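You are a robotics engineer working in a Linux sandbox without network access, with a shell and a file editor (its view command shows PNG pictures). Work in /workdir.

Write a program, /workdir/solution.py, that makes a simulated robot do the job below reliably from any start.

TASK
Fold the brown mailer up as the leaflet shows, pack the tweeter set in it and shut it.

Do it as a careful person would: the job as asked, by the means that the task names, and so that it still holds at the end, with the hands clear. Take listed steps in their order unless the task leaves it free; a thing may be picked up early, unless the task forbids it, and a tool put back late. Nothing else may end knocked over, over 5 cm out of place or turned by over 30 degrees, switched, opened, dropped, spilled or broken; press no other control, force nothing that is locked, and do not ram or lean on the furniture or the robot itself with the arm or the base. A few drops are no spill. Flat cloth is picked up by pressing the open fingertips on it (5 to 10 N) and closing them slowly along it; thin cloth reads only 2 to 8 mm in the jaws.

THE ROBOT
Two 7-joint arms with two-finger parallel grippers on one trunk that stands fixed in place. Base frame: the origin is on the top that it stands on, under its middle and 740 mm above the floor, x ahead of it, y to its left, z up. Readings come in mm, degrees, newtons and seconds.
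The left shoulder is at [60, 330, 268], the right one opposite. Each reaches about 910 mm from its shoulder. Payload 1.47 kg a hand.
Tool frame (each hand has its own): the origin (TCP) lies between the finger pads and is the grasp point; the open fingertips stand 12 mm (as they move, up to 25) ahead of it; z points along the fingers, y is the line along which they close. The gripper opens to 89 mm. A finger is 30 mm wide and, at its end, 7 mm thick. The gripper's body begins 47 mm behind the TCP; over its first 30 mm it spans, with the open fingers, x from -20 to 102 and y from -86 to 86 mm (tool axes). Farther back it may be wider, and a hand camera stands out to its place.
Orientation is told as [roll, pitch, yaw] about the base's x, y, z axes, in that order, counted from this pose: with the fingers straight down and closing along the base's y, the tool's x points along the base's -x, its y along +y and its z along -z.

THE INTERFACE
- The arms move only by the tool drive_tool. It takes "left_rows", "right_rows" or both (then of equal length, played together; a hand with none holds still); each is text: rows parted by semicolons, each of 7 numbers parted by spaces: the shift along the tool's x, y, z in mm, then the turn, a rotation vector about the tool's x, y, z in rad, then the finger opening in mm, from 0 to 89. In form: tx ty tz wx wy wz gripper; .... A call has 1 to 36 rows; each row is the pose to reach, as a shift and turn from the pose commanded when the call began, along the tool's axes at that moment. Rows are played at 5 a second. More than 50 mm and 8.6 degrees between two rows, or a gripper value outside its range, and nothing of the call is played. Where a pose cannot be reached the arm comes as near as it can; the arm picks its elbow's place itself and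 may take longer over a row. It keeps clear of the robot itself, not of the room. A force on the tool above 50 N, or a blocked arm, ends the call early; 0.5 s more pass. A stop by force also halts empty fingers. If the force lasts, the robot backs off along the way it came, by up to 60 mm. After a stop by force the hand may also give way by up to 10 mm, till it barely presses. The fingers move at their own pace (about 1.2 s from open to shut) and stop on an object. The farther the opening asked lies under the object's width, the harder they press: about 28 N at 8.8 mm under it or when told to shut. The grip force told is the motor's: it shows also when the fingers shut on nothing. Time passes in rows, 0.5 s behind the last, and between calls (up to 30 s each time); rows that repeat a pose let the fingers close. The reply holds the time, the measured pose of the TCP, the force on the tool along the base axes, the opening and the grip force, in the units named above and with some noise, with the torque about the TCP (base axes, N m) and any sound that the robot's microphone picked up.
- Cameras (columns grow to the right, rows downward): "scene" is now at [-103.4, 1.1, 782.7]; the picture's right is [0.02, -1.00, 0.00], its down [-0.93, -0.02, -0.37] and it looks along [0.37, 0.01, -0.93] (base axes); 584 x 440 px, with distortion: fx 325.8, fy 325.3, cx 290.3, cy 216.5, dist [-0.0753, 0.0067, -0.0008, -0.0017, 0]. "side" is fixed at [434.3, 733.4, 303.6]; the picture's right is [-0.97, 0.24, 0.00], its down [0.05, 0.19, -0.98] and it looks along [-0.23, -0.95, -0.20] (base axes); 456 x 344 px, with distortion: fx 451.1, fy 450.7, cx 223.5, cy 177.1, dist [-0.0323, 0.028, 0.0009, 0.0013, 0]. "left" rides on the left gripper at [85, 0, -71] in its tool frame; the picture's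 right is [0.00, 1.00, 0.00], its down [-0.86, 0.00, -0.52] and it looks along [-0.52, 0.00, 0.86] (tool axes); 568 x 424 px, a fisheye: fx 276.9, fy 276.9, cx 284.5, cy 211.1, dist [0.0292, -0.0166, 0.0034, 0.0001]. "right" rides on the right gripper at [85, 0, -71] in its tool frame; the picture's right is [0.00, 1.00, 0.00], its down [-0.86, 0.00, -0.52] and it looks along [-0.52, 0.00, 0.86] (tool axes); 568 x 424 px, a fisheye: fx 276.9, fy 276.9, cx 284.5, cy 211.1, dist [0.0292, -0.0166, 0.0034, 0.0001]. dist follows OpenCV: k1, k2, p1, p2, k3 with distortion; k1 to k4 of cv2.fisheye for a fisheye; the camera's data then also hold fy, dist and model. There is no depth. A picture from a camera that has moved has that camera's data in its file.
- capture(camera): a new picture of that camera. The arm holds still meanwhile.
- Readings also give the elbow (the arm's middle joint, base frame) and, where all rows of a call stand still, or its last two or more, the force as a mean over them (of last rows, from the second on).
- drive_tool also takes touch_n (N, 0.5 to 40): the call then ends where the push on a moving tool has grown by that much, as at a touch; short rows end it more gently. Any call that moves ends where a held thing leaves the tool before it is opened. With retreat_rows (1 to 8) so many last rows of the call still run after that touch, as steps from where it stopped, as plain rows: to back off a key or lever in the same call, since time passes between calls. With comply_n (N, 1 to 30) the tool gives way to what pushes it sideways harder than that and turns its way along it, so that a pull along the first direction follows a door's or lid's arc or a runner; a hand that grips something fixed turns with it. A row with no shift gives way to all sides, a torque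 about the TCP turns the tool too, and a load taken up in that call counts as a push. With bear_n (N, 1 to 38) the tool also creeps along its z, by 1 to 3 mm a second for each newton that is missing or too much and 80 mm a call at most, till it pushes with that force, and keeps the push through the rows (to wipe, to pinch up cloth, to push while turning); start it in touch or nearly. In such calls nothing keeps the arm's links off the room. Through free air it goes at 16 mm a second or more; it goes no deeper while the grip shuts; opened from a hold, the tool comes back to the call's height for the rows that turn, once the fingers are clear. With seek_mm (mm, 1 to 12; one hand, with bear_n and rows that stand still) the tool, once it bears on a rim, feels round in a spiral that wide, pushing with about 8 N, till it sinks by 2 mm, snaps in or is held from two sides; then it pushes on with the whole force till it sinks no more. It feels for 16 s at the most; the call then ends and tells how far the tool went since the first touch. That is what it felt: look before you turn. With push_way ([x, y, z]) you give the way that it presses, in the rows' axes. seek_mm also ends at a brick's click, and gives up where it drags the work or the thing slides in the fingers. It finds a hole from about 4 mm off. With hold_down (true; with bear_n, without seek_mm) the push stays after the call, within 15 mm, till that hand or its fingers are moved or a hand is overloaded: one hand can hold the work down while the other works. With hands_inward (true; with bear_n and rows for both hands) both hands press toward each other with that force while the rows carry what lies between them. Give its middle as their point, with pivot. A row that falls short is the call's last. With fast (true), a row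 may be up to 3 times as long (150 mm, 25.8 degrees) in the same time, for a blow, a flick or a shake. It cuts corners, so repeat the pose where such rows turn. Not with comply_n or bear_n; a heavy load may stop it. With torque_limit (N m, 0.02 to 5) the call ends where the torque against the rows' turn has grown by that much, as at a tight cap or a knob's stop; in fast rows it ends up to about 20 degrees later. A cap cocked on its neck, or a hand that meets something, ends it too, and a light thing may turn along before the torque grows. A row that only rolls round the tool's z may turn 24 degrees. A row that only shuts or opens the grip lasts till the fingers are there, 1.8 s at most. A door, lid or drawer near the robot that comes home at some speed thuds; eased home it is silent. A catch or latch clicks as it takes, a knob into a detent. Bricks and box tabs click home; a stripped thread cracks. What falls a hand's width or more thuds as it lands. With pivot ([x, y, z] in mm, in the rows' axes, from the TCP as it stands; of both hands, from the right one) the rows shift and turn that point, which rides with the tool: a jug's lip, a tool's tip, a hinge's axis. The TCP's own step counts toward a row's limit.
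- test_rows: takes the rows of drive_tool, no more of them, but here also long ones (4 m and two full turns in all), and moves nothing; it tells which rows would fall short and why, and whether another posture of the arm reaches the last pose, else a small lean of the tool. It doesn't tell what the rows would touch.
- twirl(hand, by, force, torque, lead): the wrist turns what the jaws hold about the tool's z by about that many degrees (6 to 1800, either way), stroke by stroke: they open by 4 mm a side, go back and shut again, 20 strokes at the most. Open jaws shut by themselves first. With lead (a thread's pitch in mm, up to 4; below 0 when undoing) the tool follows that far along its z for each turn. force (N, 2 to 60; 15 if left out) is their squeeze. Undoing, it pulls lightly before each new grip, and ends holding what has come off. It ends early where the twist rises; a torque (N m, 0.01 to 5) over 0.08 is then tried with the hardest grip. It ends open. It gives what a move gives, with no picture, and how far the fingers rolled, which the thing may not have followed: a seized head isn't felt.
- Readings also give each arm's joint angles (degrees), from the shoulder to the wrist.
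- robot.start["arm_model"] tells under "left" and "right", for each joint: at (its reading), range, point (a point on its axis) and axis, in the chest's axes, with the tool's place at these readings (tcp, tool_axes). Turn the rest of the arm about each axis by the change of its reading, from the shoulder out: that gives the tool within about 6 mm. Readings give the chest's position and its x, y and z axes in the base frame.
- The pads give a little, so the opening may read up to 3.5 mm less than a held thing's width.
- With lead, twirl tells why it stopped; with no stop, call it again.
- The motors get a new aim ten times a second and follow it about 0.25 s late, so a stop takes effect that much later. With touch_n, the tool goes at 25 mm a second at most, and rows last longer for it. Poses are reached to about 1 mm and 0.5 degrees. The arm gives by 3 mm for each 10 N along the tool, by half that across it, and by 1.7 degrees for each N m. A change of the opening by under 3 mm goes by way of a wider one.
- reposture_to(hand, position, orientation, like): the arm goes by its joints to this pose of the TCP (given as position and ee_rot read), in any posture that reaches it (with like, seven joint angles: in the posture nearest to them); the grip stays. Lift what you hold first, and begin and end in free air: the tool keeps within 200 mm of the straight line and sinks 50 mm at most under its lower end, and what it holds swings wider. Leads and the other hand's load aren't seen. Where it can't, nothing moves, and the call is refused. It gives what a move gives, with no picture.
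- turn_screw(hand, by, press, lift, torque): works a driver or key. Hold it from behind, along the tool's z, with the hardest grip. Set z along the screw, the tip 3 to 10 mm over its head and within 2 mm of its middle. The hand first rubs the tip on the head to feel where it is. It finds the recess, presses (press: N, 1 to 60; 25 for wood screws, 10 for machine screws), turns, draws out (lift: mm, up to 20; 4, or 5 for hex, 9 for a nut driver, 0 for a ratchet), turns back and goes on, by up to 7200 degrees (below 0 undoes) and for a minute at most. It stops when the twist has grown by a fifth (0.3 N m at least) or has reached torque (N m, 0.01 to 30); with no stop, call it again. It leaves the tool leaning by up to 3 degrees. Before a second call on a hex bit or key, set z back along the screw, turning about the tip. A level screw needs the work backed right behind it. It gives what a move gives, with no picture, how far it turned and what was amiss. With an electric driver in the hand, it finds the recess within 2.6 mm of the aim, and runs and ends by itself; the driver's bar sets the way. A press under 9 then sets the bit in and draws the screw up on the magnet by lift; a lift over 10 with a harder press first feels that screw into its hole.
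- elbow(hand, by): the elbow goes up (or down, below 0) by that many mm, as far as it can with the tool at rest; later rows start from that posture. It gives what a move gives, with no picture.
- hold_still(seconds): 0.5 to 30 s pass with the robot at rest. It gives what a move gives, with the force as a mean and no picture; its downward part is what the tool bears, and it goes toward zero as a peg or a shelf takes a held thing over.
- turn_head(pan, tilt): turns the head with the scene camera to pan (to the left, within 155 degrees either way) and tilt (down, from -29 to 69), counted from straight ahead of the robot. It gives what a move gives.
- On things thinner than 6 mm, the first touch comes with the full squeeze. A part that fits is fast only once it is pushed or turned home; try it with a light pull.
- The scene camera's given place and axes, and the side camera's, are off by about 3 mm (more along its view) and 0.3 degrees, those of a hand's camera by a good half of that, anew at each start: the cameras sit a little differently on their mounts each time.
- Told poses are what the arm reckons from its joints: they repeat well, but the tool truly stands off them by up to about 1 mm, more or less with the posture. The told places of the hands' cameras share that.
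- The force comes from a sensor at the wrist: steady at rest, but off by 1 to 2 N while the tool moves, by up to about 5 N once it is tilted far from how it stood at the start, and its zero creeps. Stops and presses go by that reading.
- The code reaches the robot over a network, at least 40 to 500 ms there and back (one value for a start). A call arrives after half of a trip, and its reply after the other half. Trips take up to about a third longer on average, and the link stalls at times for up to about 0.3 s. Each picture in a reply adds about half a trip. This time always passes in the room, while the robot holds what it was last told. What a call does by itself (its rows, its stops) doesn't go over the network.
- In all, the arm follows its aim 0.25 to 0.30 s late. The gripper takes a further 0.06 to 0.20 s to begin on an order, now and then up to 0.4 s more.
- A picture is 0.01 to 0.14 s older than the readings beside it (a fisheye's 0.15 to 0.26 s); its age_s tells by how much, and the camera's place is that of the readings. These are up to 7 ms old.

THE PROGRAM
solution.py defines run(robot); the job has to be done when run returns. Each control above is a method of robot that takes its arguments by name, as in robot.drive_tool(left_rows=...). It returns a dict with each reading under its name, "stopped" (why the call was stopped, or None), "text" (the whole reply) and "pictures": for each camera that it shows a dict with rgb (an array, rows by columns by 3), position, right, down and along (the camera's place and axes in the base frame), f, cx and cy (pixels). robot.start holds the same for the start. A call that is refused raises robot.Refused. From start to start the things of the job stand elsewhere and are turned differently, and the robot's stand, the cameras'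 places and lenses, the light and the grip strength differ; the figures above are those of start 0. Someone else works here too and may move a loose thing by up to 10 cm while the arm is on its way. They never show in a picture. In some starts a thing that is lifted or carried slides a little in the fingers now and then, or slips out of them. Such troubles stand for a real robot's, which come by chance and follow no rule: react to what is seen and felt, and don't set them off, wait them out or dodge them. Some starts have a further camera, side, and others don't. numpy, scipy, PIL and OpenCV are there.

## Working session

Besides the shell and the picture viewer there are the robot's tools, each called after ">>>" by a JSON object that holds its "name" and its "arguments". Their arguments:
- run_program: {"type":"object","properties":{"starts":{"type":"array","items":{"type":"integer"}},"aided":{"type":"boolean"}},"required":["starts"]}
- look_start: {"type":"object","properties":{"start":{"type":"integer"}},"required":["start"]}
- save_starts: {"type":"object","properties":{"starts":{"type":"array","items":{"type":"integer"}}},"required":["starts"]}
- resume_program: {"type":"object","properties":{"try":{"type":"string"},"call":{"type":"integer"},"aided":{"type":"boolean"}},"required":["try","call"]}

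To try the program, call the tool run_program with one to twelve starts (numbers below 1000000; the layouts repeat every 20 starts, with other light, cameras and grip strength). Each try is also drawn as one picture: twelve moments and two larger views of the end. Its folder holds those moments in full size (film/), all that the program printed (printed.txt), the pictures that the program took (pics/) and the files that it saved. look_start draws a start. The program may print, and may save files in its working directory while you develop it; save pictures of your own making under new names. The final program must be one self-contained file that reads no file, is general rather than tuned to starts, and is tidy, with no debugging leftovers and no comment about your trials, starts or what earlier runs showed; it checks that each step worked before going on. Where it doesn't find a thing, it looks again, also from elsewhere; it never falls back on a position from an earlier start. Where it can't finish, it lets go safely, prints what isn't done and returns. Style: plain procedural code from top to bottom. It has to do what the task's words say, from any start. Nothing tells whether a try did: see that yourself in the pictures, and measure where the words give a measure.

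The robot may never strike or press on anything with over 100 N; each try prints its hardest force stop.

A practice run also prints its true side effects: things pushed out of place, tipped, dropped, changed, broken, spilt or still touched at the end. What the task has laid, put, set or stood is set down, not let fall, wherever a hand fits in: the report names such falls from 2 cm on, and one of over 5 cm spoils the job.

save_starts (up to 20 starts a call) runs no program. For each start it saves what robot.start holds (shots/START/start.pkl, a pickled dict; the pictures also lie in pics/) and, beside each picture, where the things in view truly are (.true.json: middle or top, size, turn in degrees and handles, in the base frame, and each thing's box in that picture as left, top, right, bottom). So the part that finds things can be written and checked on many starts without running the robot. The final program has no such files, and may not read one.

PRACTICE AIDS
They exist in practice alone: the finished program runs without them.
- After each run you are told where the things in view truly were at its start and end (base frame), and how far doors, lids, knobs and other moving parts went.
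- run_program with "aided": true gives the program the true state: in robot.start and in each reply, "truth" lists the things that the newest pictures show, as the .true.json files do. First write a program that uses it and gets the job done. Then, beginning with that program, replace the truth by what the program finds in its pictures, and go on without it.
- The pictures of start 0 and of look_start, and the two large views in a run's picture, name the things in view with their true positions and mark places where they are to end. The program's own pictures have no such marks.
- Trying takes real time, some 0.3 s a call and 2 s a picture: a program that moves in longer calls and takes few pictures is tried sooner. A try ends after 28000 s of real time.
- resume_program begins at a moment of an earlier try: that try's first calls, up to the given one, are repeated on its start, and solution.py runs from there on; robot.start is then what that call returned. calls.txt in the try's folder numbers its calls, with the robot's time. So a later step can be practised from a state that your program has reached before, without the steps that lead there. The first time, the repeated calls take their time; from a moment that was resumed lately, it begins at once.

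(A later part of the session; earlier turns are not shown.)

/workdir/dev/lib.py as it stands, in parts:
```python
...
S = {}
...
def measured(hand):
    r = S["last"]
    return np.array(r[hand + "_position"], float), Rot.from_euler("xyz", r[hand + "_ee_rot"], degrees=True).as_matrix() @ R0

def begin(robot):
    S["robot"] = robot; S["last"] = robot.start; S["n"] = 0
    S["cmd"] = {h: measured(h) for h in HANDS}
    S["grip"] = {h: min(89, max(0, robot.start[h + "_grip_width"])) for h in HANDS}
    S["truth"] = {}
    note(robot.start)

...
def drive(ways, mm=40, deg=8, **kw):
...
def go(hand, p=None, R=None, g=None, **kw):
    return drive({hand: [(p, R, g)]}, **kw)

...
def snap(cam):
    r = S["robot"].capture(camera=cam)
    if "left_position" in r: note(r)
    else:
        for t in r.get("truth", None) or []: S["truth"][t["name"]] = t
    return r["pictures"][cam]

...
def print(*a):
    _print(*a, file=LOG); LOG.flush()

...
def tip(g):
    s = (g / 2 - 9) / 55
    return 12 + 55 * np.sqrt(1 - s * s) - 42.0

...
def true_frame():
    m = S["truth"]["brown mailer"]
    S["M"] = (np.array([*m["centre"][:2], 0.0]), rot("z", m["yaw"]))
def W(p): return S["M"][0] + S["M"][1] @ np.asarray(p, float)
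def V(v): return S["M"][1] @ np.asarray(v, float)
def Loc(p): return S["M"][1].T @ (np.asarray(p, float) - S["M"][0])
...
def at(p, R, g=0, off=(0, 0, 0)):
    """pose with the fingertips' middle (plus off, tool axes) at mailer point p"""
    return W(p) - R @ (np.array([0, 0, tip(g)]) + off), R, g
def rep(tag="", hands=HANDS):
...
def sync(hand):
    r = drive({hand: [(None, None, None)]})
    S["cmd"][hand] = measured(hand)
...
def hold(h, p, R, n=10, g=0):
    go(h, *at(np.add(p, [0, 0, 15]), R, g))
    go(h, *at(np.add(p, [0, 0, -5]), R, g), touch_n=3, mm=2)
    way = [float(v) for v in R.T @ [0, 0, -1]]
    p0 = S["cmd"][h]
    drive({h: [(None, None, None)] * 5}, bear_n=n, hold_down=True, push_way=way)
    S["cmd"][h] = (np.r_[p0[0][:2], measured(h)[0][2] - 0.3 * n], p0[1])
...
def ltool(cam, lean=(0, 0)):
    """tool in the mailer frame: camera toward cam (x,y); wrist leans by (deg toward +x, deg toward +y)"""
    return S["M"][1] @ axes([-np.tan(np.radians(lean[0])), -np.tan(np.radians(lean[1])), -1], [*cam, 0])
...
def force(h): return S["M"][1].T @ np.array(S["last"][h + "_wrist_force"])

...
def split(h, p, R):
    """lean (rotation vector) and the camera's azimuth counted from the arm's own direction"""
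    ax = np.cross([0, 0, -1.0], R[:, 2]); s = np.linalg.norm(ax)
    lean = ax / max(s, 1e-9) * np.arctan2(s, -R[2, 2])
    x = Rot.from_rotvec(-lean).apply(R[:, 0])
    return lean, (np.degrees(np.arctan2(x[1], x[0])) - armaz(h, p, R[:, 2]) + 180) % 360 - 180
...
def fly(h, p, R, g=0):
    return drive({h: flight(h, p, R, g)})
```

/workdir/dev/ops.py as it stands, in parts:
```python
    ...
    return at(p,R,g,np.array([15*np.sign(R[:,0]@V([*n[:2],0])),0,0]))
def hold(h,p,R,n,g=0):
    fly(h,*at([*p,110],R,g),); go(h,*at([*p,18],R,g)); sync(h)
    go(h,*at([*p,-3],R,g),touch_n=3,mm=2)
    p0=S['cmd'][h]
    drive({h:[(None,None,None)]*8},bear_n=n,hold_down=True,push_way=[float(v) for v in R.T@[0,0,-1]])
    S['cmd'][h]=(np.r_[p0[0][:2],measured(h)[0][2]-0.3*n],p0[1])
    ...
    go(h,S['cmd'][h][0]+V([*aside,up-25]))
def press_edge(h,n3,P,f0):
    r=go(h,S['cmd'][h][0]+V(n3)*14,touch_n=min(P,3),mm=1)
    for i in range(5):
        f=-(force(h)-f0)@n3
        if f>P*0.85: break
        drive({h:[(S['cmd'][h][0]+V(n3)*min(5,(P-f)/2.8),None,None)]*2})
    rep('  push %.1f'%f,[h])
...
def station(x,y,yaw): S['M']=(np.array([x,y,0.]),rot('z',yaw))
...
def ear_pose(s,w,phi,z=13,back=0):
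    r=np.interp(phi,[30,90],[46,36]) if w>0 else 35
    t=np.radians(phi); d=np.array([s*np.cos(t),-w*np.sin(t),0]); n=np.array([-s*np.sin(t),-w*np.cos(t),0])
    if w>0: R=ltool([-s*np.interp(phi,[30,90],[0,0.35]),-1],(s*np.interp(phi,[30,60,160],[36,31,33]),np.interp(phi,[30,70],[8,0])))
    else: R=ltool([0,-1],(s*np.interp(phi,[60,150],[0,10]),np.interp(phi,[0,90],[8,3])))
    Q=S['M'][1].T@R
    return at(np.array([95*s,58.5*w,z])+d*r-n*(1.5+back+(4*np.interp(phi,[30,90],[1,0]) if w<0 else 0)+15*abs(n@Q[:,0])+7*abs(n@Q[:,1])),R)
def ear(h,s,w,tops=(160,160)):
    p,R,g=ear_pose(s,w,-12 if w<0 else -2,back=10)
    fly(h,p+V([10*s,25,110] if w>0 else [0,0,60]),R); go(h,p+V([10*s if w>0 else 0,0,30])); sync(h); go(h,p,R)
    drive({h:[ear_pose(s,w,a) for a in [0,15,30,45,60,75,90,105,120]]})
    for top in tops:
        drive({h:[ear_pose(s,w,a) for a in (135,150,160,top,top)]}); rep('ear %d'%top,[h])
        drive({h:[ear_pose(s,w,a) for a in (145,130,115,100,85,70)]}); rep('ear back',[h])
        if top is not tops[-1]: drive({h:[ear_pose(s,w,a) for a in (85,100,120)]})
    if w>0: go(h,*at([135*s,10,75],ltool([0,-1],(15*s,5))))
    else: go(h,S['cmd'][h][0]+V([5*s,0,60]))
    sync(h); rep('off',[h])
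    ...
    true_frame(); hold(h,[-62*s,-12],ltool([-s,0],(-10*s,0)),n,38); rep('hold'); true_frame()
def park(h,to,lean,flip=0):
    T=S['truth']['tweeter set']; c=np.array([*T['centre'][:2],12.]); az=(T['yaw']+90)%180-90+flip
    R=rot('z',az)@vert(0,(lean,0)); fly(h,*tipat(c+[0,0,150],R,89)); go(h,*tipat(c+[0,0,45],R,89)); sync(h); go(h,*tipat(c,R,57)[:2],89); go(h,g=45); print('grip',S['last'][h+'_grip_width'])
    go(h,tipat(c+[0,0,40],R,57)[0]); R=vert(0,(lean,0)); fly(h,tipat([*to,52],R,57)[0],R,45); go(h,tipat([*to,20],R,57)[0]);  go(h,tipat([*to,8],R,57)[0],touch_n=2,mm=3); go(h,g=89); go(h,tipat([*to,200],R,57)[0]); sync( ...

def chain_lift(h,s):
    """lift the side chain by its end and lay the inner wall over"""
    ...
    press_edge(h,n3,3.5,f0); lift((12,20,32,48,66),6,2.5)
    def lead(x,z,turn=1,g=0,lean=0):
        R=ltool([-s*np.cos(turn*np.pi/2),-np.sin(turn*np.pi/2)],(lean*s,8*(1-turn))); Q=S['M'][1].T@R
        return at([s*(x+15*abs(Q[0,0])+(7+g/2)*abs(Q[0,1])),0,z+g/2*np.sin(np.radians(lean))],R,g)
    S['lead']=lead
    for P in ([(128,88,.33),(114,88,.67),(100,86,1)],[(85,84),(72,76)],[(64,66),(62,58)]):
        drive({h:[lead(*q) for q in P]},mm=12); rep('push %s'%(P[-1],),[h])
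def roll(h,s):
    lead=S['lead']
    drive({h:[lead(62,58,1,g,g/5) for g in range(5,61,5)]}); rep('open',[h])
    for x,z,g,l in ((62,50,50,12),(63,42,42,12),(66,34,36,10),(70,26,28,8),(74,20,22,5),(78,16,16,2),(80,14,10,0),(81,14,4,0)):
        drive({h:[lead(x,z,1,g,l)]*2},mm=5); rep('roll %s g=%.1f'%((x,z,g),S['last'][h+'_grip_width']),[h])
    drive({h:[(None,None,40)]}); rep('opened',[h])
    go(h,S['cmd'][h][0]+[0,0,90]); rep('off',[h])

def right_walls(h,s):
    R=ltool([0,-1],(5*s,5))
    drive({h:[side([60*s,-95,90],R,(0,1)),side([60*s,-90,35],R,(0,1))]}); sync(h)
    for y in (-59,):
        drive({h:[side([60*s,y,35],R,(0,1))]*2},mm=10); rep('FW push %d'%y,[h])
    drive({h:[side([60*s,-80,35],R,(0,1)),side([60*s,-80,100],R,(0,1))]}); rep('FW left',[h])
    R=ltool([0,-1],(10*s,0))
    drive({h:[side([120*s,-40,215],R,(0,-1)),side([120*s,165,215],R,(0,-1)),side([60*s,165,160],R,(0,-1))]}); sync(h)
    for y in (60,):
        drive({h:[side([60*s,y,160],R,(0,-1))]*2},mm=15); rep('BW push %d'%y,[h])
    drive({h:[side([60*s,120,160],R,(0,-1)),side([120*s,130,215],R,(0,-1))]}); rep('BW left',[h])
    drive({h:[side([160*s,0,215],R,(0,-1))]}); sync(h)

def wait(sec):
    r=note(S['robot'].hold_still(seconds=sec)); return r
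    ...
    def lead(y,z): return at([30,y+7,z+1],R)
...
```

```bash
cd /workdir; python3 - <<'EOF'
s=open('dev/ops.py').read()
a=s.index("def ear(h,s,w"); b=s.index("def park")
s=s[:a]+'''def ear(h,s,w,top=150,a0=-18):
    p,R,g=ear_pose(s,w,a0,back=10)
    fly(h,p+V([25*s,25,120] if w>0 else [0,0,60]),R); go(h,p+V([10*s if w>0 else 0,0,30])); sync(h); go(h,p,R)
    drive({h:[ear_pose(s,w,a) for a in [a0,0,15,30,45,60,75,90,105,120,135,top]]}); rep('ear %d'%top,[h])
    wait(8); rep('dwell',[h])
    drive({h:[ear_pose(s,w,a) for a in (135,120,105,90,75)]}); rep('ear back',[h])
    if w>0: go(h,*at([140*s,0,75],ltool([0,-1],(15*s,0))))
    else: go(h,S['cmd'][h][0]+V([5*s,0,60]))
    sync(h); rep('off',[h])
def base_hold(h,s,n=25):
    true_frame(); hold(h,[-62*s,-13],ltool([-s,0],(-10*s,0)),n,32); rep('hold'); true_frame()
'''+s[b:]
a=s.index("    def lead(x,z,turn=1"); b=s.index("def right_walls")
s=s[:a]+'''    def lead(x,z,turn=1,g=0,lean=0):
        R=ltool([-s*np.cos(turn*np.pi/2),-np.sin(turn*np.pi/2)],(lean*s,8*(1-turn))); Q=S['M'][1].T@R
        return at([s*(x+15*abs(Q[0,0])+(7+g/2)*abs(Q[0,1])),-12*turn,z+g/2*np.sin(np.radians(lean))],R,g)
    for P in ([(128,88,.33),(114,88,.67),(100,86,1)],[(85,84),(72,76)],[(64,66),(62,60)]):
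        drive({h:[lead(*q) for q in P]},mm=12); rep('push %s'%(P[-1],),[h])
def straddle(s,xi,xo,z,lean=0):
    g=(xo-xi)/np.cos(np.radians(lean)); R=ltool([0,-1],(lean*s,0))
    return at([s*(xi+xo)/2,-12,z-g/2*np.sin(np.radians(lean))],R,g)
def roll(h,s):
    drive({h:[straddle(s,69,69+g,60,g/3) for g in range(5,51,5)]}); rep('open',[h])
    for q in ((75,112,60,16),(82,106,58,16),(85,103,55,16),(85,103,51,16),(85,103,47,16),'w',(85,103,42,13),(85,103,36,9),(85,103,28,5),(85,102,20,2),(87,102,14,0),(91,101,14,0),(92,98,14,0),(95,95,14,0),(95,95,9,0)):
        if q=='w': wait(6); rep('dwell',[h]); continue
        r=drive({h:[straddle(s,*q)]*2},mm=5); rep('roll %s g=%.1f gf=%.1f'%(q,r[h+'_grip_width'],r[h+'_gripper_force']),[h])
        x=[l for l in r['text'].split('\\n') if 'sound' in l or 'click' in l]
        if x: print(x, [k for k in r if 'sound' in k])
        if force(h)[2]>30: break
    drive({h:[(None,None,40)]}); rep('opened',[h])
    go(h,S['cmd'][h][0]+[0,0,90]); rep('off',[h])

'''+s[b:]
s=s.replace("for y in (-59,):","for y in (-58,):").replace("for y in (60,):","for y in (46,):")
open('dev/ops.py','w').write(s)
EOF
cat > solution.py <<'EOF'
import sys; sys.path.insert(0,'/workdir/dev')
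from ops import *
from lib import print
def run(robot):
    begin(robot); true_frame()
    base_hold('left',1,28)
    ear('right',1,1,152,-18); true_frame()
    ear('right',1,-1,150,-38); true_frame()
    right_walls('right',1); true_frame()
    chain_lift('right',1)
    roll('right',1)
EOF
```

```text
(no output)
```

>>> {"name": "resume_program", "arguments": {"try": "037_start7", "call": 175, "aided": true}}

```text
start 7: the program ran to its end; ended at 464 s after 74 calls; force stops 0; side effects: pk mailer is still touched; pk mailer front is still touched; picture: runs/040_start7/film.png
truly, at the start (base frame, mm): brown mailer middle [246.0, -151.0, 2.0], turned 79.0 degrees; tweeter set middle [205.0, 242.0, 19.0], turned 65.0 degrees; brown mailer inside top [242.0, -150.0, 3.0], turned 79.0 degrees; brown mailer right inner wall middle [280.0, 30.0, 2.0], turned to 0.0 degrees (shut 90.0, open 0.0); brown mailer left front ear middle [305.0, -283.0, 2.0], turned to -0.0 degrees (shut 90.0, open 0.0); brown mailer right wall top middle [275.0, 1.0, 2.0], turned to 0.0 degrees (shut 90.0, open 0.0); brown mailer right front ear middle [349.0, -48.0, 2.0], turned to -0.0 degrees (shut 90.0, open 0.0); brown mailer right outer wall middle [269.0, -28.0, 2.0], turned to -0.0 degrees (shut 90.0, open 0.0); brown mailer front wall middle [328.0, -166.0, 2.0], turned to 0.0 degrees (shut 90.0, open 0.0); brown mailer left wall top middle [218.0, -303.0, 2.0], turned to 0.0 degrees (shut 90.0, open 0.0); brown mailer left outer wall middle [224.0, -274.0, 2.0], turned to -0.0 degrees (shut 90.0, open 0.0); brown mailer left inner wall middle [213.0, -332.0, 2.0], turned to 0.0 degrees (shut 90.0, open 0.0); brown mailer right back ear middle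 [188.0, -18.0, 2.0], turned to 0.0 degrees (shut 90.0, open 0.0); brown mailer left back ear middle [144.0, -254.0, 2.0], turned to 0.0 degrees (shut 90.0, open 0.0); brown mailer right lid wing middle [103.0, -16.0, 2.0], turned to 0.0 degrees (shut 90.0, open 0.0); brown mailer back wall middle [165.0, -136.0, 2.0], turned to -0.0 degrees (shut 90.0, open 0.0)
truly, at the end (base frame, mm): brown mailer middle [236.0, 36.0, 2.0], turned -89.0 degrees; tweeter set middle [232.0, 331.0, 19.0], turned 179.0 degrees; brown mailer inside top [240.0, 36.0, 3.0], turned -89.0 degrees; brown mailer left outer wall middle [234.0, 160.0, 2.0], turned to 0.3 degrees (shut 90.0, open 0.0); brown mailer right inner wall middle [238.0, -73.0, 64.0], turned to 37.3 degrees (shut 90.0, open 0.0); brown mailer left front ear middle [161.0, 149.0, 25.0], turned to -35.3 degrees (shut 90.0, open 0.0); brown mailer right lid wing middle [299.0, -70.0, 111.0], turned to 0.7 degrees (shut 90.0, open 0.0); brown mailer left wall top middle [234.0, 190.0, 2.0], turned to 0.8 degrees (shut 90.0, open 0.0); brown mailer right wall top middle [239.0, -96.0, 46.0], turned to 57.0 degrees (shut 90.0, open 0.0); brown mailer front wall middle [177.0, 34.0, 28.0], turned to 83.4 degrees (shut 90.0, open 0.0); brown mailer left back ear middle [298.0, 156.0, 26.0], turned to -13.9 degrees (shut 90.0, open 0.0); brown mailer right front ear middle [203.0, -61.0, 29.0], turned to 87.8 degrees (shut 90.0, open 0.0); brown mailer right outer wall middle [239.0, -80.0, 22.0], turned to 50.3 degrees (shut 90.0, open 0.0); brown mailer right back ear middle [272.0, -62.0, 28.0], turned to 83.2 degrees (shut 90.0, open 0.0); brown mailer back wall middle [295.0, 37.0, 28.0], turned to 85.9 degrees (shut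 90.0, open 0.0); brown mailer left inner wall middle [233.0, 220.0, 2.0], turned to 0.2 degrees (shut 90.0, open 0.0)
truly, parts that move: brown mailer right inner wall turns from 90 (shut) to 0 (open) degrees: 0 at the start, -0.2 to 65.5 on the way, 37.3 at the end; brown mailer left front ear turns from 90 (shut) to 0 (open) degrees: -0 at the start, -35.5 to -0 on the way, -35.3 at the end; brown mailer right wall top turns from 90 (shut) to 0 (open) degrees: 0 at the start, -0.6 to 97.5 on the way, 57 at the end; brown mailer right front ear turns from 90 (shut) to 0 (open) degrees: -0 at the start, -35.5 to 149.1 on the way, 87.8 at the end; brown mailer right outer wall turns from 90 (shut) to 0 (open) degrees: -0 at the start, -0 to 90.5 on the way, 50.3 at the end; brown mailer front wall turns from 90 (shut) to 0 (open) degrees: 0 at the start, 0 to 88 on the way, 83.4 at the end; brown mailer left wall top turns from 90 (shut) to 0 (open) degrees: 0 at the start, 0 to 0.9 on the way, 0.8 at the end; brown mailer left outer wall turns from 90 (shut) to 0 (open) degrees: -0 at the start, -0 to 0.3 on the way, 0.3 at the end
```

```bash
cd /workdir; dev/lg . 200
```

```text
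#180 hold L tip=[-61.7 -11.5 4.8] F=[-4.5 -4.6 29. ] R tip=[277.5 71. 236. ] F=[0.1 0.2 -0.7] | M=[230, 35] -92 FW=84 BW=87.2 lfe=-35.4 rfe=-35.4 lbe=-14 rbe=-14 LID=3.3 TF=6.9
#186 ear 152 R tip=[72.5 28. 13.7] F=[6.5 0.4 0.7] | M=[232, 36] -90 BW=85.5 rbe=142.2 rw=4.3
#187 dwell R tip=[72.1 28. 13.7] F=[5.3 0.7 0.2] | M=[233, 36] -90 BW=86.2 rbe=140.2 rw=4.9
#188 ear back R tip=[116.8 24.3 13. ] F=[0.2 0.2 -1. ] | rbe=82.7 rw=0.8
#190 off R tip=[139.4 0.8 74.9] F=[0.2 0.1 -0.6]
#195 ear 150 R tip=[73.3 -24.7 12.8] F=[1.1 0.7 -0.5] | FW=85 rfe=149
#196 dwell R tip=[73.5 -25. 12.8] F=[1.2 0.6 -0.4] | M=[234, 36] -90 FW=84.5
#197 ear back R tip=[116.2 -28.4 12.9] F=[0.3 -0. -0.8] | rfe=88.4
#199 off R tip=[121.3 -28.1 72.6] F=[0.4 0.2 -0.8]
#202 FW push -58 R tip=[60.7 -74.3 36.5] F=[0.5 -4.1 0.1] | M=[235, 36] -89 FW=88
#203 FW left R tip=[60.4 -93.8 101.8] F=[-0.1 0.2 -0.7] | FW=84.8
#206 BW push 46 R tip=[59.6 61.3 160. ] F=[0.3 0.3 -0.8] | M=[236, 36] -89 FW=84.2 BW=92.4 LID=4
#207 BW left R tip=[119.8 145.3 215.1] F=[0.3 0.1 -0.7] | BW=89 LID=3.5
#216 push 14.4 R tip=[223.9 -0.3 1. ] F=[14.8 2.6 3.7] | FW=83.7
#217 lift 5 P=10.7 R tip=[222.9 -1.5 9.1] F=[11.1 1.2 -0.2] | M=[235, 36] -89 rt=3.3 ri=3.2
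#218 lift 11 P=9.8 R tip=[220. -1.6 20.8] F=[10.1 0. 0.8] | rt=10.7 ri=10.8
#219 lift 17 P=5.5 R tip=[215.9 -1. 32.2] F=[5.8 -0.2 0.5] | M=[236, 36] -89 ro=2.7 rt=14.6 ri=14.2
#220 lift 24 P=5.7 R tip=[209.5 -1. 44.3] F=[5.8 -0.6 1.1] | ro=6.2 rt=21.4 ri=14.8
#221 low R tip=[231.4 -0.3 1.6] F=[0.1 0.1 -1. ] | rt=4.7
#223 push 5.1 R tip=[223.5 -0.7 0.9] F=[5.5 1. 0.6]
#224 lift 12 P=6.1 R tip=[221.8 -0.8 11.9] F=[6.5 0.7 -0.3] | ro=0.9 rt=10.1 ri=4
#225 lift 20 P=5.1 R tip=[216.8 -0.9 27.2] F=[5.4 -0.2 0.4] | ro=2.6 rt=17.3 ri=10.2
#226 lift 32 P=3.9 R tip=[207.5 -0.7 47.2] F=[4.4 -0.6 0.2] | ro=11.4 rt=21.1 ri=12.7
#227 lift 48 P=1.3 R tip=[186.6 -0.4 71.8] F=[2.4 0.2 -0.8] | ro=25.1 rt=28.4
#228 lift 66 P=0.8 R tip=[157.6 0. 90.5] F=[2. -0.1 -0.5] | BW=87.3 rbe=83.2 ro=44.3 rt=30.7 ri=11.1
#229 push (100, 86, 1) R tip=[106.7 -11. 85.7] F=[1.6 0.2 0.1] | FW=83.2 BW=85.5 rbe=88.5 ro=83 rt=20.6 ri=4.6
#230 push (72, 76) R tip=[79.6 -11.7 76.1] F=[3.7 -0.1 0.2] | rfe=90.4 rbe=90.1 ro=90.5 rt=40 ri=11.4
#231 push (62, 60) R tip=[68.6 -11.7 60.4] F=[1.2 -0. 1.7] | rt=73.1
#232 open R tip=[93.6 -11.5 53.6] F=[0.3 1. 1.5] | rfe=89.1 rbe=89.2 ro=88 rt=76.2 ri=8.3
#233 roll (75, 112, 60, 16) g=38.5 gf=0.1 R tip=[93.1 -11.7 55.1] F=[0.2 0.2 1.3] | rfe=88.3 rbe=88.2 ro=81.1 rt=83.4
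#234 roll (82, 106, 58, 16) g=24.4 gf=1.2 R tip=[93.9 -11.5 55.2] F=[0.7 -0.3 1.2] | ro=82.8 rt=85.1 ri=7
#235 roll (85, 103, 55, 16) g=18.7 gf=1.0 R tip=[93.3 -11.3 53.9] F=[0.2 -0.1 2.5] | rfe=88.8 rbe=88.9 ro=86.1 rt=87.1 ri=6.4
#236 roll (85, 103, 51, 16) g=18.7 gf=1.2 R tip=[92.8 -11.3 51.5] F=[0.5 -1.5 6.4] | rfe=89.4 ro=86.6 rt=89.5 ri=11.7
#237 roll (85, 103, 47, 16) g=19.1 gf=2.0 R tip=[92.2 -11.3 48.3] F=[-0.7 -4. 8.6] | FW=84 rfe=90.6 ro=88 rt=91.5 ri=23.5
#238 dwell R tip=[92.8 -10.8 47.1] F=[-0.5 -2.1 5.8] | FW=85.2 rfe=89.1 ro=87.5 rt=96.3
#239 roll (85, 103, 42, 13) g=19.1 gf=1.6 R tip=[91.4 -10.1 44.1] F=[0.2 0.1 7.2] | rfe=89.6 rbe=89.7 ro=88 rt=97.1 ri=31.3
#240 roll (85, 103, 36, 9) g=19.1 gf=1.8 R tip=[91.1 -10. 37.5] F=[-2. -1. 4.8] | FW=85.7 ro=88.5 ri=49.2
#241 roll (85, 103, 28, 5) g=19.1 gf=1.6 R tip=[91.6 -10.9 28.9] F=[-2.3 0.3 2.3] | ri=62.5
#242 roll (85, 102, 20, 2) g=20.9 gf=7.6 R tip=[89.8 -10.8 21.8] F=[-4.4 -1.3 3.3] | rt=96.6 ri=63.4
#243 roll (87, 102, 14, 0) g=21.1 gf=11.8 R tip=[89.8 -10.9 21.5] F=[-0.3 -3.1 17.1]
 !! off right [1. 5.9 7.5] []
#244 roll (91, 101, 14, 0) g=21.1 gf=19.7 R tip=[89.8 -10.8 21.4] F=[-2. -4.1 17.2] | rt=96.1 ri=64.2
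 !! off right [1. 4.8 7.7] []
#245 roll (92, 98, 14, 0) g=20.9 gf=19.3 R tip=[89.9 -10.8 21.4] F=[-0. -6. 18.6]
 !! off right [1.1 4.8 8.1] []
#246 roll (95, 95, 14, 0) g=20.9 gf=19.1 R tip=[89.9 -10.7 21.4] F=[0.1 -5.6 18.5] | rt=95.5 ri=65
 !! off right [2. 5.1 10.8] []
#247 roll (95, 95, 9, 0) g=21.6 gf=20.2 R tip=[89.5 -9.8 19.1] F=[2.8 -6.6 28.5] | ri=65.5
 !! off right [2.1 5.3 10.9] []
#248 opened R tip=[89.2 -9.7 20.3] F=[0.2 -0.7 -0.2] | FW=84.4 rt=89.6 ri=58
#249 off R tip=[94.9 -11.3 99.3] F=[0.6 0.1 -0.6] | FW=83.4 rfe=87.8 rbe=83.2 ro=50.3 rt=57 ri=37.3
249 463.7 s drive_tool

22:20
```

```bash
cd /workdir; cat > solution.py <<'EOF'
import sys; sys.path.insert(0,'/workdir/dev')
from ops import *
from lib import print
def run(robot):
    begin(robot); true_frame(); h='right'; s=1
    for q in ((78,103,30,4),(75,103,22,0),(79,103,24,0),(83,102,27,0),(87,101,30,0),(90,101,32,0),(92,99,33,0),(93,97,33,0),(93,97,26,0),(95,95,26,0),(95,95,16,0)):
        r=drive({h:[straddle(s,*q)]*2},mm=5); rep('roll %s g=%.1f gf=%.1f'%(q,r[h+'_grip_width'],r[h+'_gripper_force']),[h])
        x=[l for l in r['text'].split('\n') if 'sound' in l or 'click' in l]
        if x: print(x, [k for k in r if 'sound' in k])
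        if force(h)[2]>30: break
    snap('right'); snap('left')
    drive({h:[(None,None,40)]}); rep('opened',[h])
    go(h,S['cmd'][h][0]+[0,0,90]); rep('off',[h])
    snap('right')
EOF
```

```text
(no output)
```

>>> {"name": "resume_program", "arguments": {"try": "040_start7", "call": 240, "aided": true}}

```text
start 7: the program ran to its end; ended at 471 s after 16 calls; force stops 0; side effects: pk mailer is still touched; pk mailer front is still touched; picture: runs/041_start7/film.png
truly, at the start (base frame, mm): brown mailer middle [246.0, -151.0, 2.0], turned 79.0 degrees; tweeter set middle [205.0, 242.0, 19.0], turned 65.0 degrees; brown mailer inside top [242.0, -150.0, 3.0], turned 79.0 degrees; brown mailer right inner wall middle [280.0, 30.0, 2.0], turned to 0.0 degrees (shut 90.0, open 0.0); brown mailer left front ear middle [305.0, -283.0, 2.0], turned to -0.0 degrees (shut 90.0, open 0.0); brown mailer right wall top middle [275.0, 1.0, 2.0], turned to 0.0 degrees (shut 90.0, open 0.0); brown mailer right front ear middle [349.0, -48.0, 2.0], turned to -0.0 degrees (shut 90.0, open 0.0); brown mailer right outer wall middle [269.0, -28.0, 2.0], turned to -0.0 degrees (shut 90.0, open 0.0); brown mailer front wall middle [328.0, -166.0, 2.0], turned to 0.0 degrees (shut 90.0, open 0.0); brown mailer left wall top middle [218.0, -303.0, 2.0], turned to 0.0 degrees (shut 90.0, open 0.0); brown mailer left outer wall middle [224.0, -274.0, 2.0], turned to -0.0 degrees (shut 90.0, open 0.0); brown mailer left inner wall middle [213.0, -332.0, 2.0], turned to 0.0 degrees (shut 90.0, open 0.0); brown mailer right back ear middle [188.0, -18.0, 2.0], turned to 0.0 degrees (shut 90.0, open 0.0); brown mailer left back ear middle [144.0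, -254.0, 2.0], turned to 0.0 degrees (shut 90.0, open 0.0); brown mailer right lid wing middle [103.0, -16.0, 2.0], turned to 0.0 degrees (shut 90.0, open 0.0); brown mailer back wall middle [165.0, -136.0, 2.0], turned to -0.0 degrees (shut 90.0, open 0.0)
truly, at the end (base frame, mm): brown mailer middle [237.0, 33.0, 2.0], turned -89.0 degrees; tweeter set middle [232.0, 331.0, 19.0], turned 179.0 degrees; brown mailer inside top [241.0, 33.0, 3.0], turned -89.0 degrees; brown mailer left outer wall middle [235.0, 158.0, 2.0], turned to 1.1 degrees (shut 90.0, open 0.0); brown mailer left front ear middle [162.0, 147.0, 25.0], turned to -35.3 degrees (shut 90.0, open 0.0); brown mailer right wall top middle [238.0, -62.0, 55.0], turned to 83.1 degrees (shut 90.0, open 0.0); brown mailer right lid wing middle [299.0, -72.0, 111.0], turned to 0.7 degrees (shut 90.0, open 0.0); brown mailer left wall top middle [234.0, 188.0, 3.0], turned to 0.7 degrees (shut 90.0, open 0.0); brown mailer front wall middle [177.0, 32.0, 28.0], turned to 84.2 degrees (shut 90.0, open 0.0); brown mailer left back ear middle [299.0, 153.0, 26.0], turned to -13.9 degrees (shut 90.0, open 0.0); brown mailer right inner wall middle [238.0, -58.0, 29.0], turned to 96.1 degrees (shut 90.0, open 0.0); brown mailer right outer wall middle [238.0, -66.0, 28.0], turned to 89.5 degrees (shut 90.0, open 0.0); brown mailer right front ear middle [203.0, -63.0, 29.0], turned to 89.4 degrees (shut 90.0, open 0.0); brown mailer back wall middle [295.0, 34.0, 28.0], turned to 85.9 degrees (shut 90.0, open 0.0); brown mailer right back ear middle [271.0, -62.0, 28.0], turned to 89.4 degrees (shut 90.0, open 0.0); brown mailer left inner wall middle [234.0, 217.0, 4.0], turned to 0.2 degrees (shut 90.0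, open 0.0)
truly, parts that move: brown mailer right inner wall turns from 90 (shut) to 0 (open) degrees: 0 at the start, -0.2 to 108.8 on the way, 96.1 at the end; brown mailer left front ear turns from 90 (shut) to 0 (open) degrees: -0 at the start, -35.4 to -0 on the way, -35.3 at the end; brown mailer right wall top turns from 90 (shut) to 0 (open) degrees: 0 at the start, -0.6 to 97.5 on the way, 83.1 at the end; brown mailer right front ear turns from 90 (shut) to 0 (open) degrees: -0 at the start, -35.4 to 149.1 on the way, 89.4 at the end; brown mailer right outer wall turns from 90 (shut) to 0 (open) degrees: -0 at the start, -0 to 90.5 on the way, 89.5 at the end; brown mailer front wall turns from 90 (shut) to 0 (open) degrees: 0 at the start, 0 to 88 on the way, 84.2 at the end; brown mailer left wall top turns from 90 (shut) to 0 (open) degrees: 0 at the start, 0 to 0.9 on the way, 0.7 at the end; brown mailer left outer wall turns from 90 (shut) to 0 (open) degrees: -0 at the start, -0 to 1.3 on the way, 1.1 at the end
```

```bash
cd /workdir; dev/lg . 200
```

```text
#241 roll (78, 103, 30, 4) g=26.0 gf=0.8 R tip=[91.8 -13.2 27.4] F=[-1.7 0.2 1.8] | M=[236, 36] -89 FW=85.7 BW=85.9 lfe=-35.3 rfe=89.5 lbe=-13.9 rbe=89.5 ro=88.7 rt=97.5 ri=57
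#242 roll (75, 103, 22, 0) g=28.8 gf=1.5 R tip=[91. -14. 19.6] F=[-1.6 -0.5 -0.7] | ri=60.2
#243 roll (79, 103, 24, 0) g=25.3 gf=2.1 R tip=[91.5 -13.4 20.8] F=[-4.9 -0.2 -1.6] | rt=96.6 ri=63.4
#244 roll (83, 102, 27, 0) g=20.9 gf=4.3 R tip=[91.3 -13.5 25.1] F=[-6.9 -1.4 -2. ] | M=[236, 35] -89 rt=95.8 ri=64.5
#245 roll (87, 101, 30, 0) g=18.7 gf=10.5 R tip=[92.5 -13.3 27.3] F=[-8.5 -1.1 -0.8] | M=[236, 34] -89 FW=85.1 rt=93.2 ri=68
#246 roll (90, 101, 32, 0) g=17.2 gf=12.4 R tip=[94.3 -13.3 29.5] F=[-9.2 -0.4 -3.5] | M=[236, 33, 3.0] -89 tilt1 rt=87.2 ri=76.8
#247 roll (92, 99, 33, 0) g=12.3 gf=10.4 R tip=[96.6 -13.5 29.7] F=[-3.7 -0. -2.5] | M=[236, 33] -89 FW=84.3 ro=89.3 rt=71.4 ri=102.2
#248 roll (93, 97, 33, 0) g=9.2 gf=13.1 R tip=[97.9 -13.6 29.2] F=[-0.1 0.2 -1.1] | ro=90 ri=108.8
#249 roll (93, 97, 26, 0) g=9.7 gf=11.2 R tip=[97.3 -13.4 26.1] F=[3.4 -1. 10.1] | rfe=90 rbe=90 ro=90.5 rt=80.5 ri=99.9
['heard: click, click'] []
#250 roll (95, 95, 26, 0) g=9.7 gf=19.5 R tip=[97.3 -13.3 26.1] F=[3.5 -1.3 11. ]
#252 roll (95, 95, 16, 0) g=9.7 gf=19.9 R tip=[97.7 -12.3 19.2] F=[7.1 -2.5 20.1] | rt=83 ri=97.5
#254 opened R tip=[97.8 -12.3 20.1] F=[0.6 -0.1 -0.9] | rfe=89.4 rbe=89.4 ro=89.5 ri=96.1
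#256 off R tip=[96.7 -13.4 103.6] F=[0.5 -0. -0.7] | M=[237, 33] -89
256 470.8 s capture

23:48
```

```bash
cd /workdir; python3 - <<'EOF'
s=open('dev/ops.py').read()
a=s.index("def hold(h,p,R,n,g=0)"); b=s.index("def press_edge")
s=s[:a]+'''def travel(h,p,R,g=0,z=245):
    """up, across and down"""
    p0,Ra=S['cmd'][h]; top=z+tip(0)
    if p0[2]<top: go(h,np.r_[p0[:2],top])
    fly(h,np.r_[p[:2],max(top,p[2])],R,g)
    if p[2]<top: go(h,p,R,g)
def hold(h,p,R,n,g=0):
    travel(h,*at([*p,18],R,g)); sync(h); f0=force(h)
    go(h,*at([*p,-3],R,g),touch_n=3,mm=2)
    for i in range(4):
        f=force(h)-f0
        if abs(f[2]-n)<3 and np.hypot(*f[:2])<1.2: break
        drive({h:[(S['cmd'][h][0]+V([0.45*f[0],0.45*f[1],0.3*(f[2]-n)]),None,None)]*3}); print('  load',force(h)-f0)
def unhold(h,up=110,aside=(0,0)):
    go(h,S['cmd'][h][0]+[0,0,25],mm=10); sync(h)
    go(h,S['cmd'][h][0]+V([*aside,up-25]))
'''+s[b:]
s=s.replace("fly(h,p+V([25*s,25,120] if w>0 else [0,0,60]),R); go(h,p+V([10*s if w>0 else 0,0,30]))","(travel(h,p+V([25*s,25,120]),R) if w>0 else fly(h,p+V([0,0,60]),R)); go(h,p+V([10*s if w>0 else 0,0,30]))")
s=s.replace("[-62*s,-13],ltool([-s,0],(-10*s,0)),n,32","[-58*s,-11],ltool([-s,0],(-10*s,0)),n,32")
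a=s.index("def roll(h,s)"); b=s.index("def right_walls")
s=s[:a]+'''def heard(r):
    x=[l for l in r['text'].split('\\n') if l.startswith('heard')]
    if x: print(x)
    return 'click' in ''.join(x)
def roll(h,s):
    drive({h:[straddle(s,69,69+g,60,g/3) for g in range(5,51,5)]}); rep('open',[h])
    for Q in (((75,112,60,16),(82,106,58,16),(85,103,55,16)),((85,103,51,16),)*3,((85,103,44,13),(82,103,34,8)),((76,102,22,0),),((80,100,24,0),),((85,99,28,0),),((90,98,31,0),),((93,97,33,0),),((93,97,24,0),),((95,95,16,0),)):
        r=drive({h:[straddle(s,*q) for q in Q+Q[-1:]]},mm=5); rep('roll %s g=%.1f gf=%.1f'%(Q[-1],r[h+'_grip_width'],r[h+'_gripper_force']),[h])
        if heard(r) or force(h)[2]>30: break
def let_go(h,g=30,up=90):
    drive({h:[(None,None,g)]}); sync(h)
    go(h,S['cmd'][h][0]+[0,0,up]); rep('off',[h])
def slide_to(h,path):
    true_frame(); p,R=measured(h); pl,Rl=Loc(p),S['M'][1].T@R; way=[]
    for st in path:
        station(*st); way.append((W(pl)+[0,0,0.5],S['M'][1]@Rl,None))
    drive({h:way},mm=15,deg=4); rep('carried',[h])

'''+s[b:]
open('dev/ops.py','w').write(s)
EOF
cat > solution.py <<'EOF'
import sys; sys.path.insert(0,'/workdir/dev')
from ops import *
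from lib import print
def run(robot):
    begin(robot); true_frame(); S['grip']['right']=0; S['grip']['left']=32
    go('right',S['cmd']['right'][0]+[0,0,1])
    unhold('left',250); go('left',S['cmd']['left'][0]+[30,120,0])
    slide_to('right',[(230,-50,-90)]); let_go('right')
    base_hold('right',-1,28)
    ear('left',-1,1,156,-18); true_frame()
    ear('left',-1,-1,150,-38); true_frame()
    right_walls('left',-1); true_frame()
    chain_lift('left',-1)
    roll('left',-1); let_go('left',30,220)
    unhold('right',250); rep('end')
EOF
```

```text
(no output)
```

>>> {"name": "resume_program", "arguments": {"try": "041_start7", "call": 250, "aided": true}}

```text
start 7: the program ran to its end; ended at 632 s after 96 calls; force stops 0; side effects: none; picture: runs/042_start7/film.png
truly, at the start (base frame, mm): brown mailer middle [246.0, -151.0, 2.0], turned 79.0 degrees; tweeter set middle [205.0, 242.0, 19.0], turned 65.0 degrees; brown mailer inside top [242.0, -150.0, 3.0], turned 79.0 degrees; brown mailer right inner wall middle [280.0, 30.0, 2.0], turned to 0.0 degrees (shut 90.0, open 0.0); brown mailer left front ear middle [305.0, -283.0, 2.0], turned to -0.0 degrees (shut 90.0, open 0.0); brown mailer right wall top middle [275.0, 1.0, 2.0], turned to 0.0 degrees (shut 90.0, open 0.0); brown mailer right front ear middle [349.0, -48.0, 2.0], turned to -0.0 degrees (shut 90.0, open 0.0); brown mailer right outer wall middle [269.0, -28.0, 2.0], turned to -0.0 degrees (shut 90.0, open 0.0); brown mailer front wall middle [328.0, -166.0, 2.0], turned to 0.0 degrees (shut 90.0, open 0.0); brown mailer left wall top middle [218.0, -303.0, 2.0], turned to 0.0 degrees (shut 90.0, open 0.0); brown mailer left outer wall middle [224.0, -274.0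, 2.0], turned to -0.0 degrees (shut 90.0, open 0.0); brown mailer left inner wall middle [213.0, -332.0, 2.0], turned to 0.0 degrees (shut 90.0, open 0.0); brown mailer right back ear middle [188.0, -18.0, 2.0], turned to 0.0 degrees (shut 90.0, open 0.0); brown mailer left back ear middle [144.0, -254.0, 2.0], turned to 0.0 degrees (shut 90.0, open 0.0); brown mailer right lid wing middle [103.0, -16.0, 2.0], turned to 0.0 degrees (shut 90.0, open 0.0); brown mailer back wall middle [165.0, -136.0, 2.0], turned to -0.0 degrees (shut 90.0, open 0.0)
truly, at the end (base frame, mm): brown mailer middle [232.0, -69.0, 2.0], turned -90.0 degrees; tweeter set middle [232.0, 331.0, 19.0], turned 179.0 degrees; brown mailer inside top [236.0, -69.0, 3.0], turned -90.0 degrees; brown mailer tuck flap middle [288.0, -69.0, 187.0], turned to 0.5 degrees (shut 90.0, open 0.0); brown mailer left lid wing middle [289.0, 37.0, 111.0], turned to 0.2 degrees (shut 90.0, open 0.0); brown mailer lid middle [289.0, -69.0, 109.0], turned to 1.7 degrees (shut 90.0, open 0.0); brown mailer right lid wing middle [289.0, -175.0, 111.0], turned to 0.6 degrees (shut 90.0, open 0.0); brown mailer right wall top middle [232.0, -164.0, 55.0], turned to 81.0 degrees (shut 90.0, open 0.0); brown mailer left front ear middle [201.0, 26.0, 26.0], turned to 89.5 degrees (shut 90.0, open 0.0); brown mailer left back ear middle [265.0, 30.0, 27.0], turned to 79.6 degrees (shut 90.0, open 0.0); brown mailer right inner wall middle [232.0, -160.0, 30.0], turned to 98.1 degrees (shut 90.0, open 0.0); brown mailer right outer wall middle [232.0, -168.0, 28.0], turned to 89.5 degrees (shut 90.0, open 0.0); brown mailer front wall middle [176.0, -69.0, 28.0], turned to 91.4 degrees (shut 90.0, open 0.0); brown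 mailer right front ear middle [201.0, -164.0, 26.0], turned to 89.5 degrees (shut 90.0, open 0.0); brown mailer left outer wall middle [232.0, 56.0, 2.0], turned to 0.1 degrees (shut 90.0, open 0.0); brown mailer right back ear middle [265.0, -164.0, 27.0], turned to 89.5 degrees (shut 90.0, open 0.0)
truly, parts that move: brown mailer right inner wall turns from 90 (shut) to 0 (open) degrees: 0 at the start, 0 to 108.8 on the way, 98.1 at the end; brown mailer left front ear turns from 90 (shut) to 0 (open) degrees: -0 at the start, -35.3 to 151.4 on the way, 89.5 at the end; brown mailer right wall top turns from 90 (shut) to 0 (open) degrees: 0 at the start, 0 to 97.5 on the way, 81 at the end; brown mailer right front ear turns from 90 (shut) to 0 (open) degrees: -0 at the start, -0 to 90 on the way, 89.5 at the end; brown mailer right outer wall turns from 90 (shut) to 0 (open) degrees: -0 at the start, -0 to 90.5 on the way, 89.5 at the end; brown mailer front wall turns from 90 (shut) to 0 (open) degrees: 0 at the start, 0 to 91.6 on the way, 91.4 at the end; brown mailer left wall top turns from 90 (shut) to 0 (open) degrees: 0 at the start, 0 to 0.8 on the way, -0 at the end; brown mailer left outer wall turns from 90 (shut) to 0 (open) degrees: -0 at the start, -0 to 1.3 on the way, 0.1 at the end
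```

```bash
cd /workdir; dev/lg . 200
```

```text
 stopped: stopped in row 3 (left hand): the held thing left the tool; the commanded pose is now the
#257 carried R tip=[94. -13. 26.1] F=[0.1 -0.6 1.3] | M=[230, -49] -90 FW=84.2 BW=85.9 lfe=-35.3 rfe=89.5 rbe=89.5 ro=89.9 rt=80.6 ri=99.8 LID=3.4 TF=6.7
#260 off R tip=[93.5 -13.1 115.7] F=[0.8 -0.3 -1. ] | M=[230, -50] -90 lbe=-13.9 ri=98.5
 load [2.5 -4.7 25.8]
 load [2.3 -2.1 26.1]
 !! off right [3.5 3. 8.3] []
 load [1.5 -0.9 25.2]
 !! off right [3.6 3.8 9.1] []
 load [0.6 -0.4 26.9]
#270 hold L tip=[-276. 20.1 253.9] F=[0. 0. -0.6] R tip=[57.4 -10.8 5.1] F=[1.3 -0.7 25.9] | LID=2.9
#277 ear 156 L tip=[-71.4 29. 13.8] F=[-7.4 0.2 0. ] | M=[235, -52] -93 lbe=137 lw=6.2
#278 dwell L tip=[-70.9 28.8 13.6] F=[-6.3 0.5 -0.3] | M=[235, -53] -93 lbe=136 lw=7.5
#279 ear back L tip=[-118.3 24.9 13.3] F=[0.1 -0. -0.7] | lbe=79.7
#281 off L tip=[-140.2 -0.1 75.4] F=[-0.2 0. -0.3]
#286 ear 150 L tip=[-73.3 -25.6 12.6] F=[-1. 0.7 -0.9] | M=[235, -52] -93 lfe=151.3
#287 dwell L tip=[-73.3 -25.6 12.8] F=[-1.1 0.4 -0.4]
#288 ear back L tip=[-116.3 -28. 12.5] F=[-0.2 0.4 -0.5] | lfe=89.7
#290 off L tip=[-121.9 -27.5 72.3] F=[-0.4 0.2 -0.6]
#293 FW push -58 L tip=[-60.2 -74.5 36.5] F=[-1.4 -3.8 0.7] | FW=89.6 LID=2.4
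#294 FW left L tip=[-60.1 -95.6 101.6] F=[-0.4 0.7 -0.4]
#297 BW push 46 L tip=[-60.3 61.3 159.8] F=[-0. 2.5 -0.5] | BW=88 LID=8.7 TF=0.8
#298 BW left L tip=[-119.9 144.8 214.8] F=[-0.3 0.3 -0.8] | LID=2.9
#310 push 0.5 L tip=[-205. 0.2 0.2] F=[-0.8 0.3 0. ] | M=[234, -71] -93
#311 lift 5 P=-0.0 L tip=[-204.3 0.5 9.7] F=[-0.1 0.3 -0.7]
#312 lift 11 P=0.3 L tip=[-201. 0.5 20.6] F=[-0.5 0.3 -0.6]
#313 lift 17 P=0.1 L tip=[-196.9 0.2 31. ] F=[-0.3 0.3 -0.7]
#314 lift 24 P=0.1 L tip=[-191.4 -0.1 42.7] F=[-0.4 0.3 -0.7]
#315 low L tip=[-231.6 -0.2 0.8] F=[-0.3 0.3 -0.7]
#321 push -0.0 L tip=[-211.9 -0.1 0.3] F=[-0.2 0.5 -0.3] | M=[234, -71] -94
#322 lift 12 P=-0.1 L tip=[-208.8 -0.3 11.1] F=[-0.1 0.2 -0.6]
#323 lift 20 P=0.0 L tip=[-203.5 -0.4 25.7] F=[-0.3 0.2 -0.8]
#324 lift 32 P=-0.3 L tip=[-192.5 -0.1 45.7] F=[-0.1 0.2 -0.8]
#325 lift 48 P=-0.0 L tip=[-173.6 -0.8 68.2] F=[-0.5 0.4 -0.7]
#326 lift 66 P=-0.1 L tip=[-145.7 -0.2 85.7] F=[-0.3 0.2 -0.5]
#327 push (100, 86, 1) L tip=[-107.1 -12. 86.3] F=[-0.1 0.2 -0.3]
#328 push (72, 76) L tip=[-79.4 -11.5 76.6] F=[-0.2 0.1 -0.3]
#329 push (62, 60) L tip=[-69.2 -11.5 61. ] F=[-0.5 0.2 -0.3]
#330 open L tip=[-94.7 -11.9 53.2] F=[-0.4 0.2 -0.9]
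#331 roll (85, 103, 55, 16) g=18.5 gf=0.1 L tip=[-94.1 -12.2 53.1] F=[-0. 0.2 -0.2]
#332 roll (85, 103, 51, 16) g=18.5 gf=0.0 L tip=[-94.3 -12. 49.3] F=[-0.1 -0. -0.3]
#333 roll (82, 103, 34, 8) g=21.1 gf=0.1 L tip=[-92.4 -11.9 33.1] F=[-0.3 0.1 -0.3] | M=[234, -71] -93 lfe=95.9
 !! off left [3.7 -5. 6.5] []
#334 roll (76, 102, 22, 0) g=26.8 gf=1.1 L tip=[-83.6 -7.9 28.6] F=[1.2 3.5 14.2] | M=[234, -72] -93 FW=91.5 lfe=114.6
#335 roll (80, 100, 24, 0) g=20.0 gf=0.3 L tip=[-86.1 -9.1 28.6] F=[1.1 3.2 9.6] | M=[232, -71] -93 lfe=108.4
#336 roll (85, 99, 28, 0) g=14.1 gf=0.4 L tip=[-91. -11.3 29. ] F=[0.2 1.5 2.4] | M=[230, -70] -91 lfe=99.6
#337 roll (90, 98, 31, 0) g=7.9 gf=0.1 L tip=[-94.2 -12.2 31.3] F=[-0.4 0.2 -0.5] | lfe=89.5 lbe=73.3
#338 roll (93, 97, 33, 0) g=4.0 gf=3.0 L tip=[-95.1 -12.2 33.6] F=[-0. 0.3 -0.2] | lbe=70.1
#339 roll (93, 97, 24, 0) g=4.0 gf=2.7 L tip=[-91.4 -12. 29.6] F=[-1.6 -4. 14.7] | M=[232, -70] -90 BW=89.4 lfe=92.4 lbe=74.1
 !! off left [0. -9.4 13.3] []
#340 roll (95, 95, 16, 0) g=3.5 gf=17.3 L tip=[-84.8 -11.5 29.1] F=[-1.6 -12.1 39.1] | lfe=99.6 lbe=81.9
 !! off left [-0.3 -9.5 13.6] []
 !! off left [-0.3 -9.5 13.7] []
 !! off left [-1.5 2.8 -12.6] []
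#343 off L tip=[-88. -13.6 236.7] F=[-0.2 0.3 -0.5] | M=[232, -69] -90 BW=88.8 lfe=89.5 lbe=79.6 LID=1.7
 !! off right [3.7 2.2 10. ] []
 !! off right [3.9 2.4 10. ] []
#346 end L tip=[-88.3 -13.4 236.3] F=[-0.2 0.1 -0.3] R tip=[57.2 -11.7 255.8] F=[0.9 -0.5 -1.2]
346 631.8 s drive_tool

00:15
```

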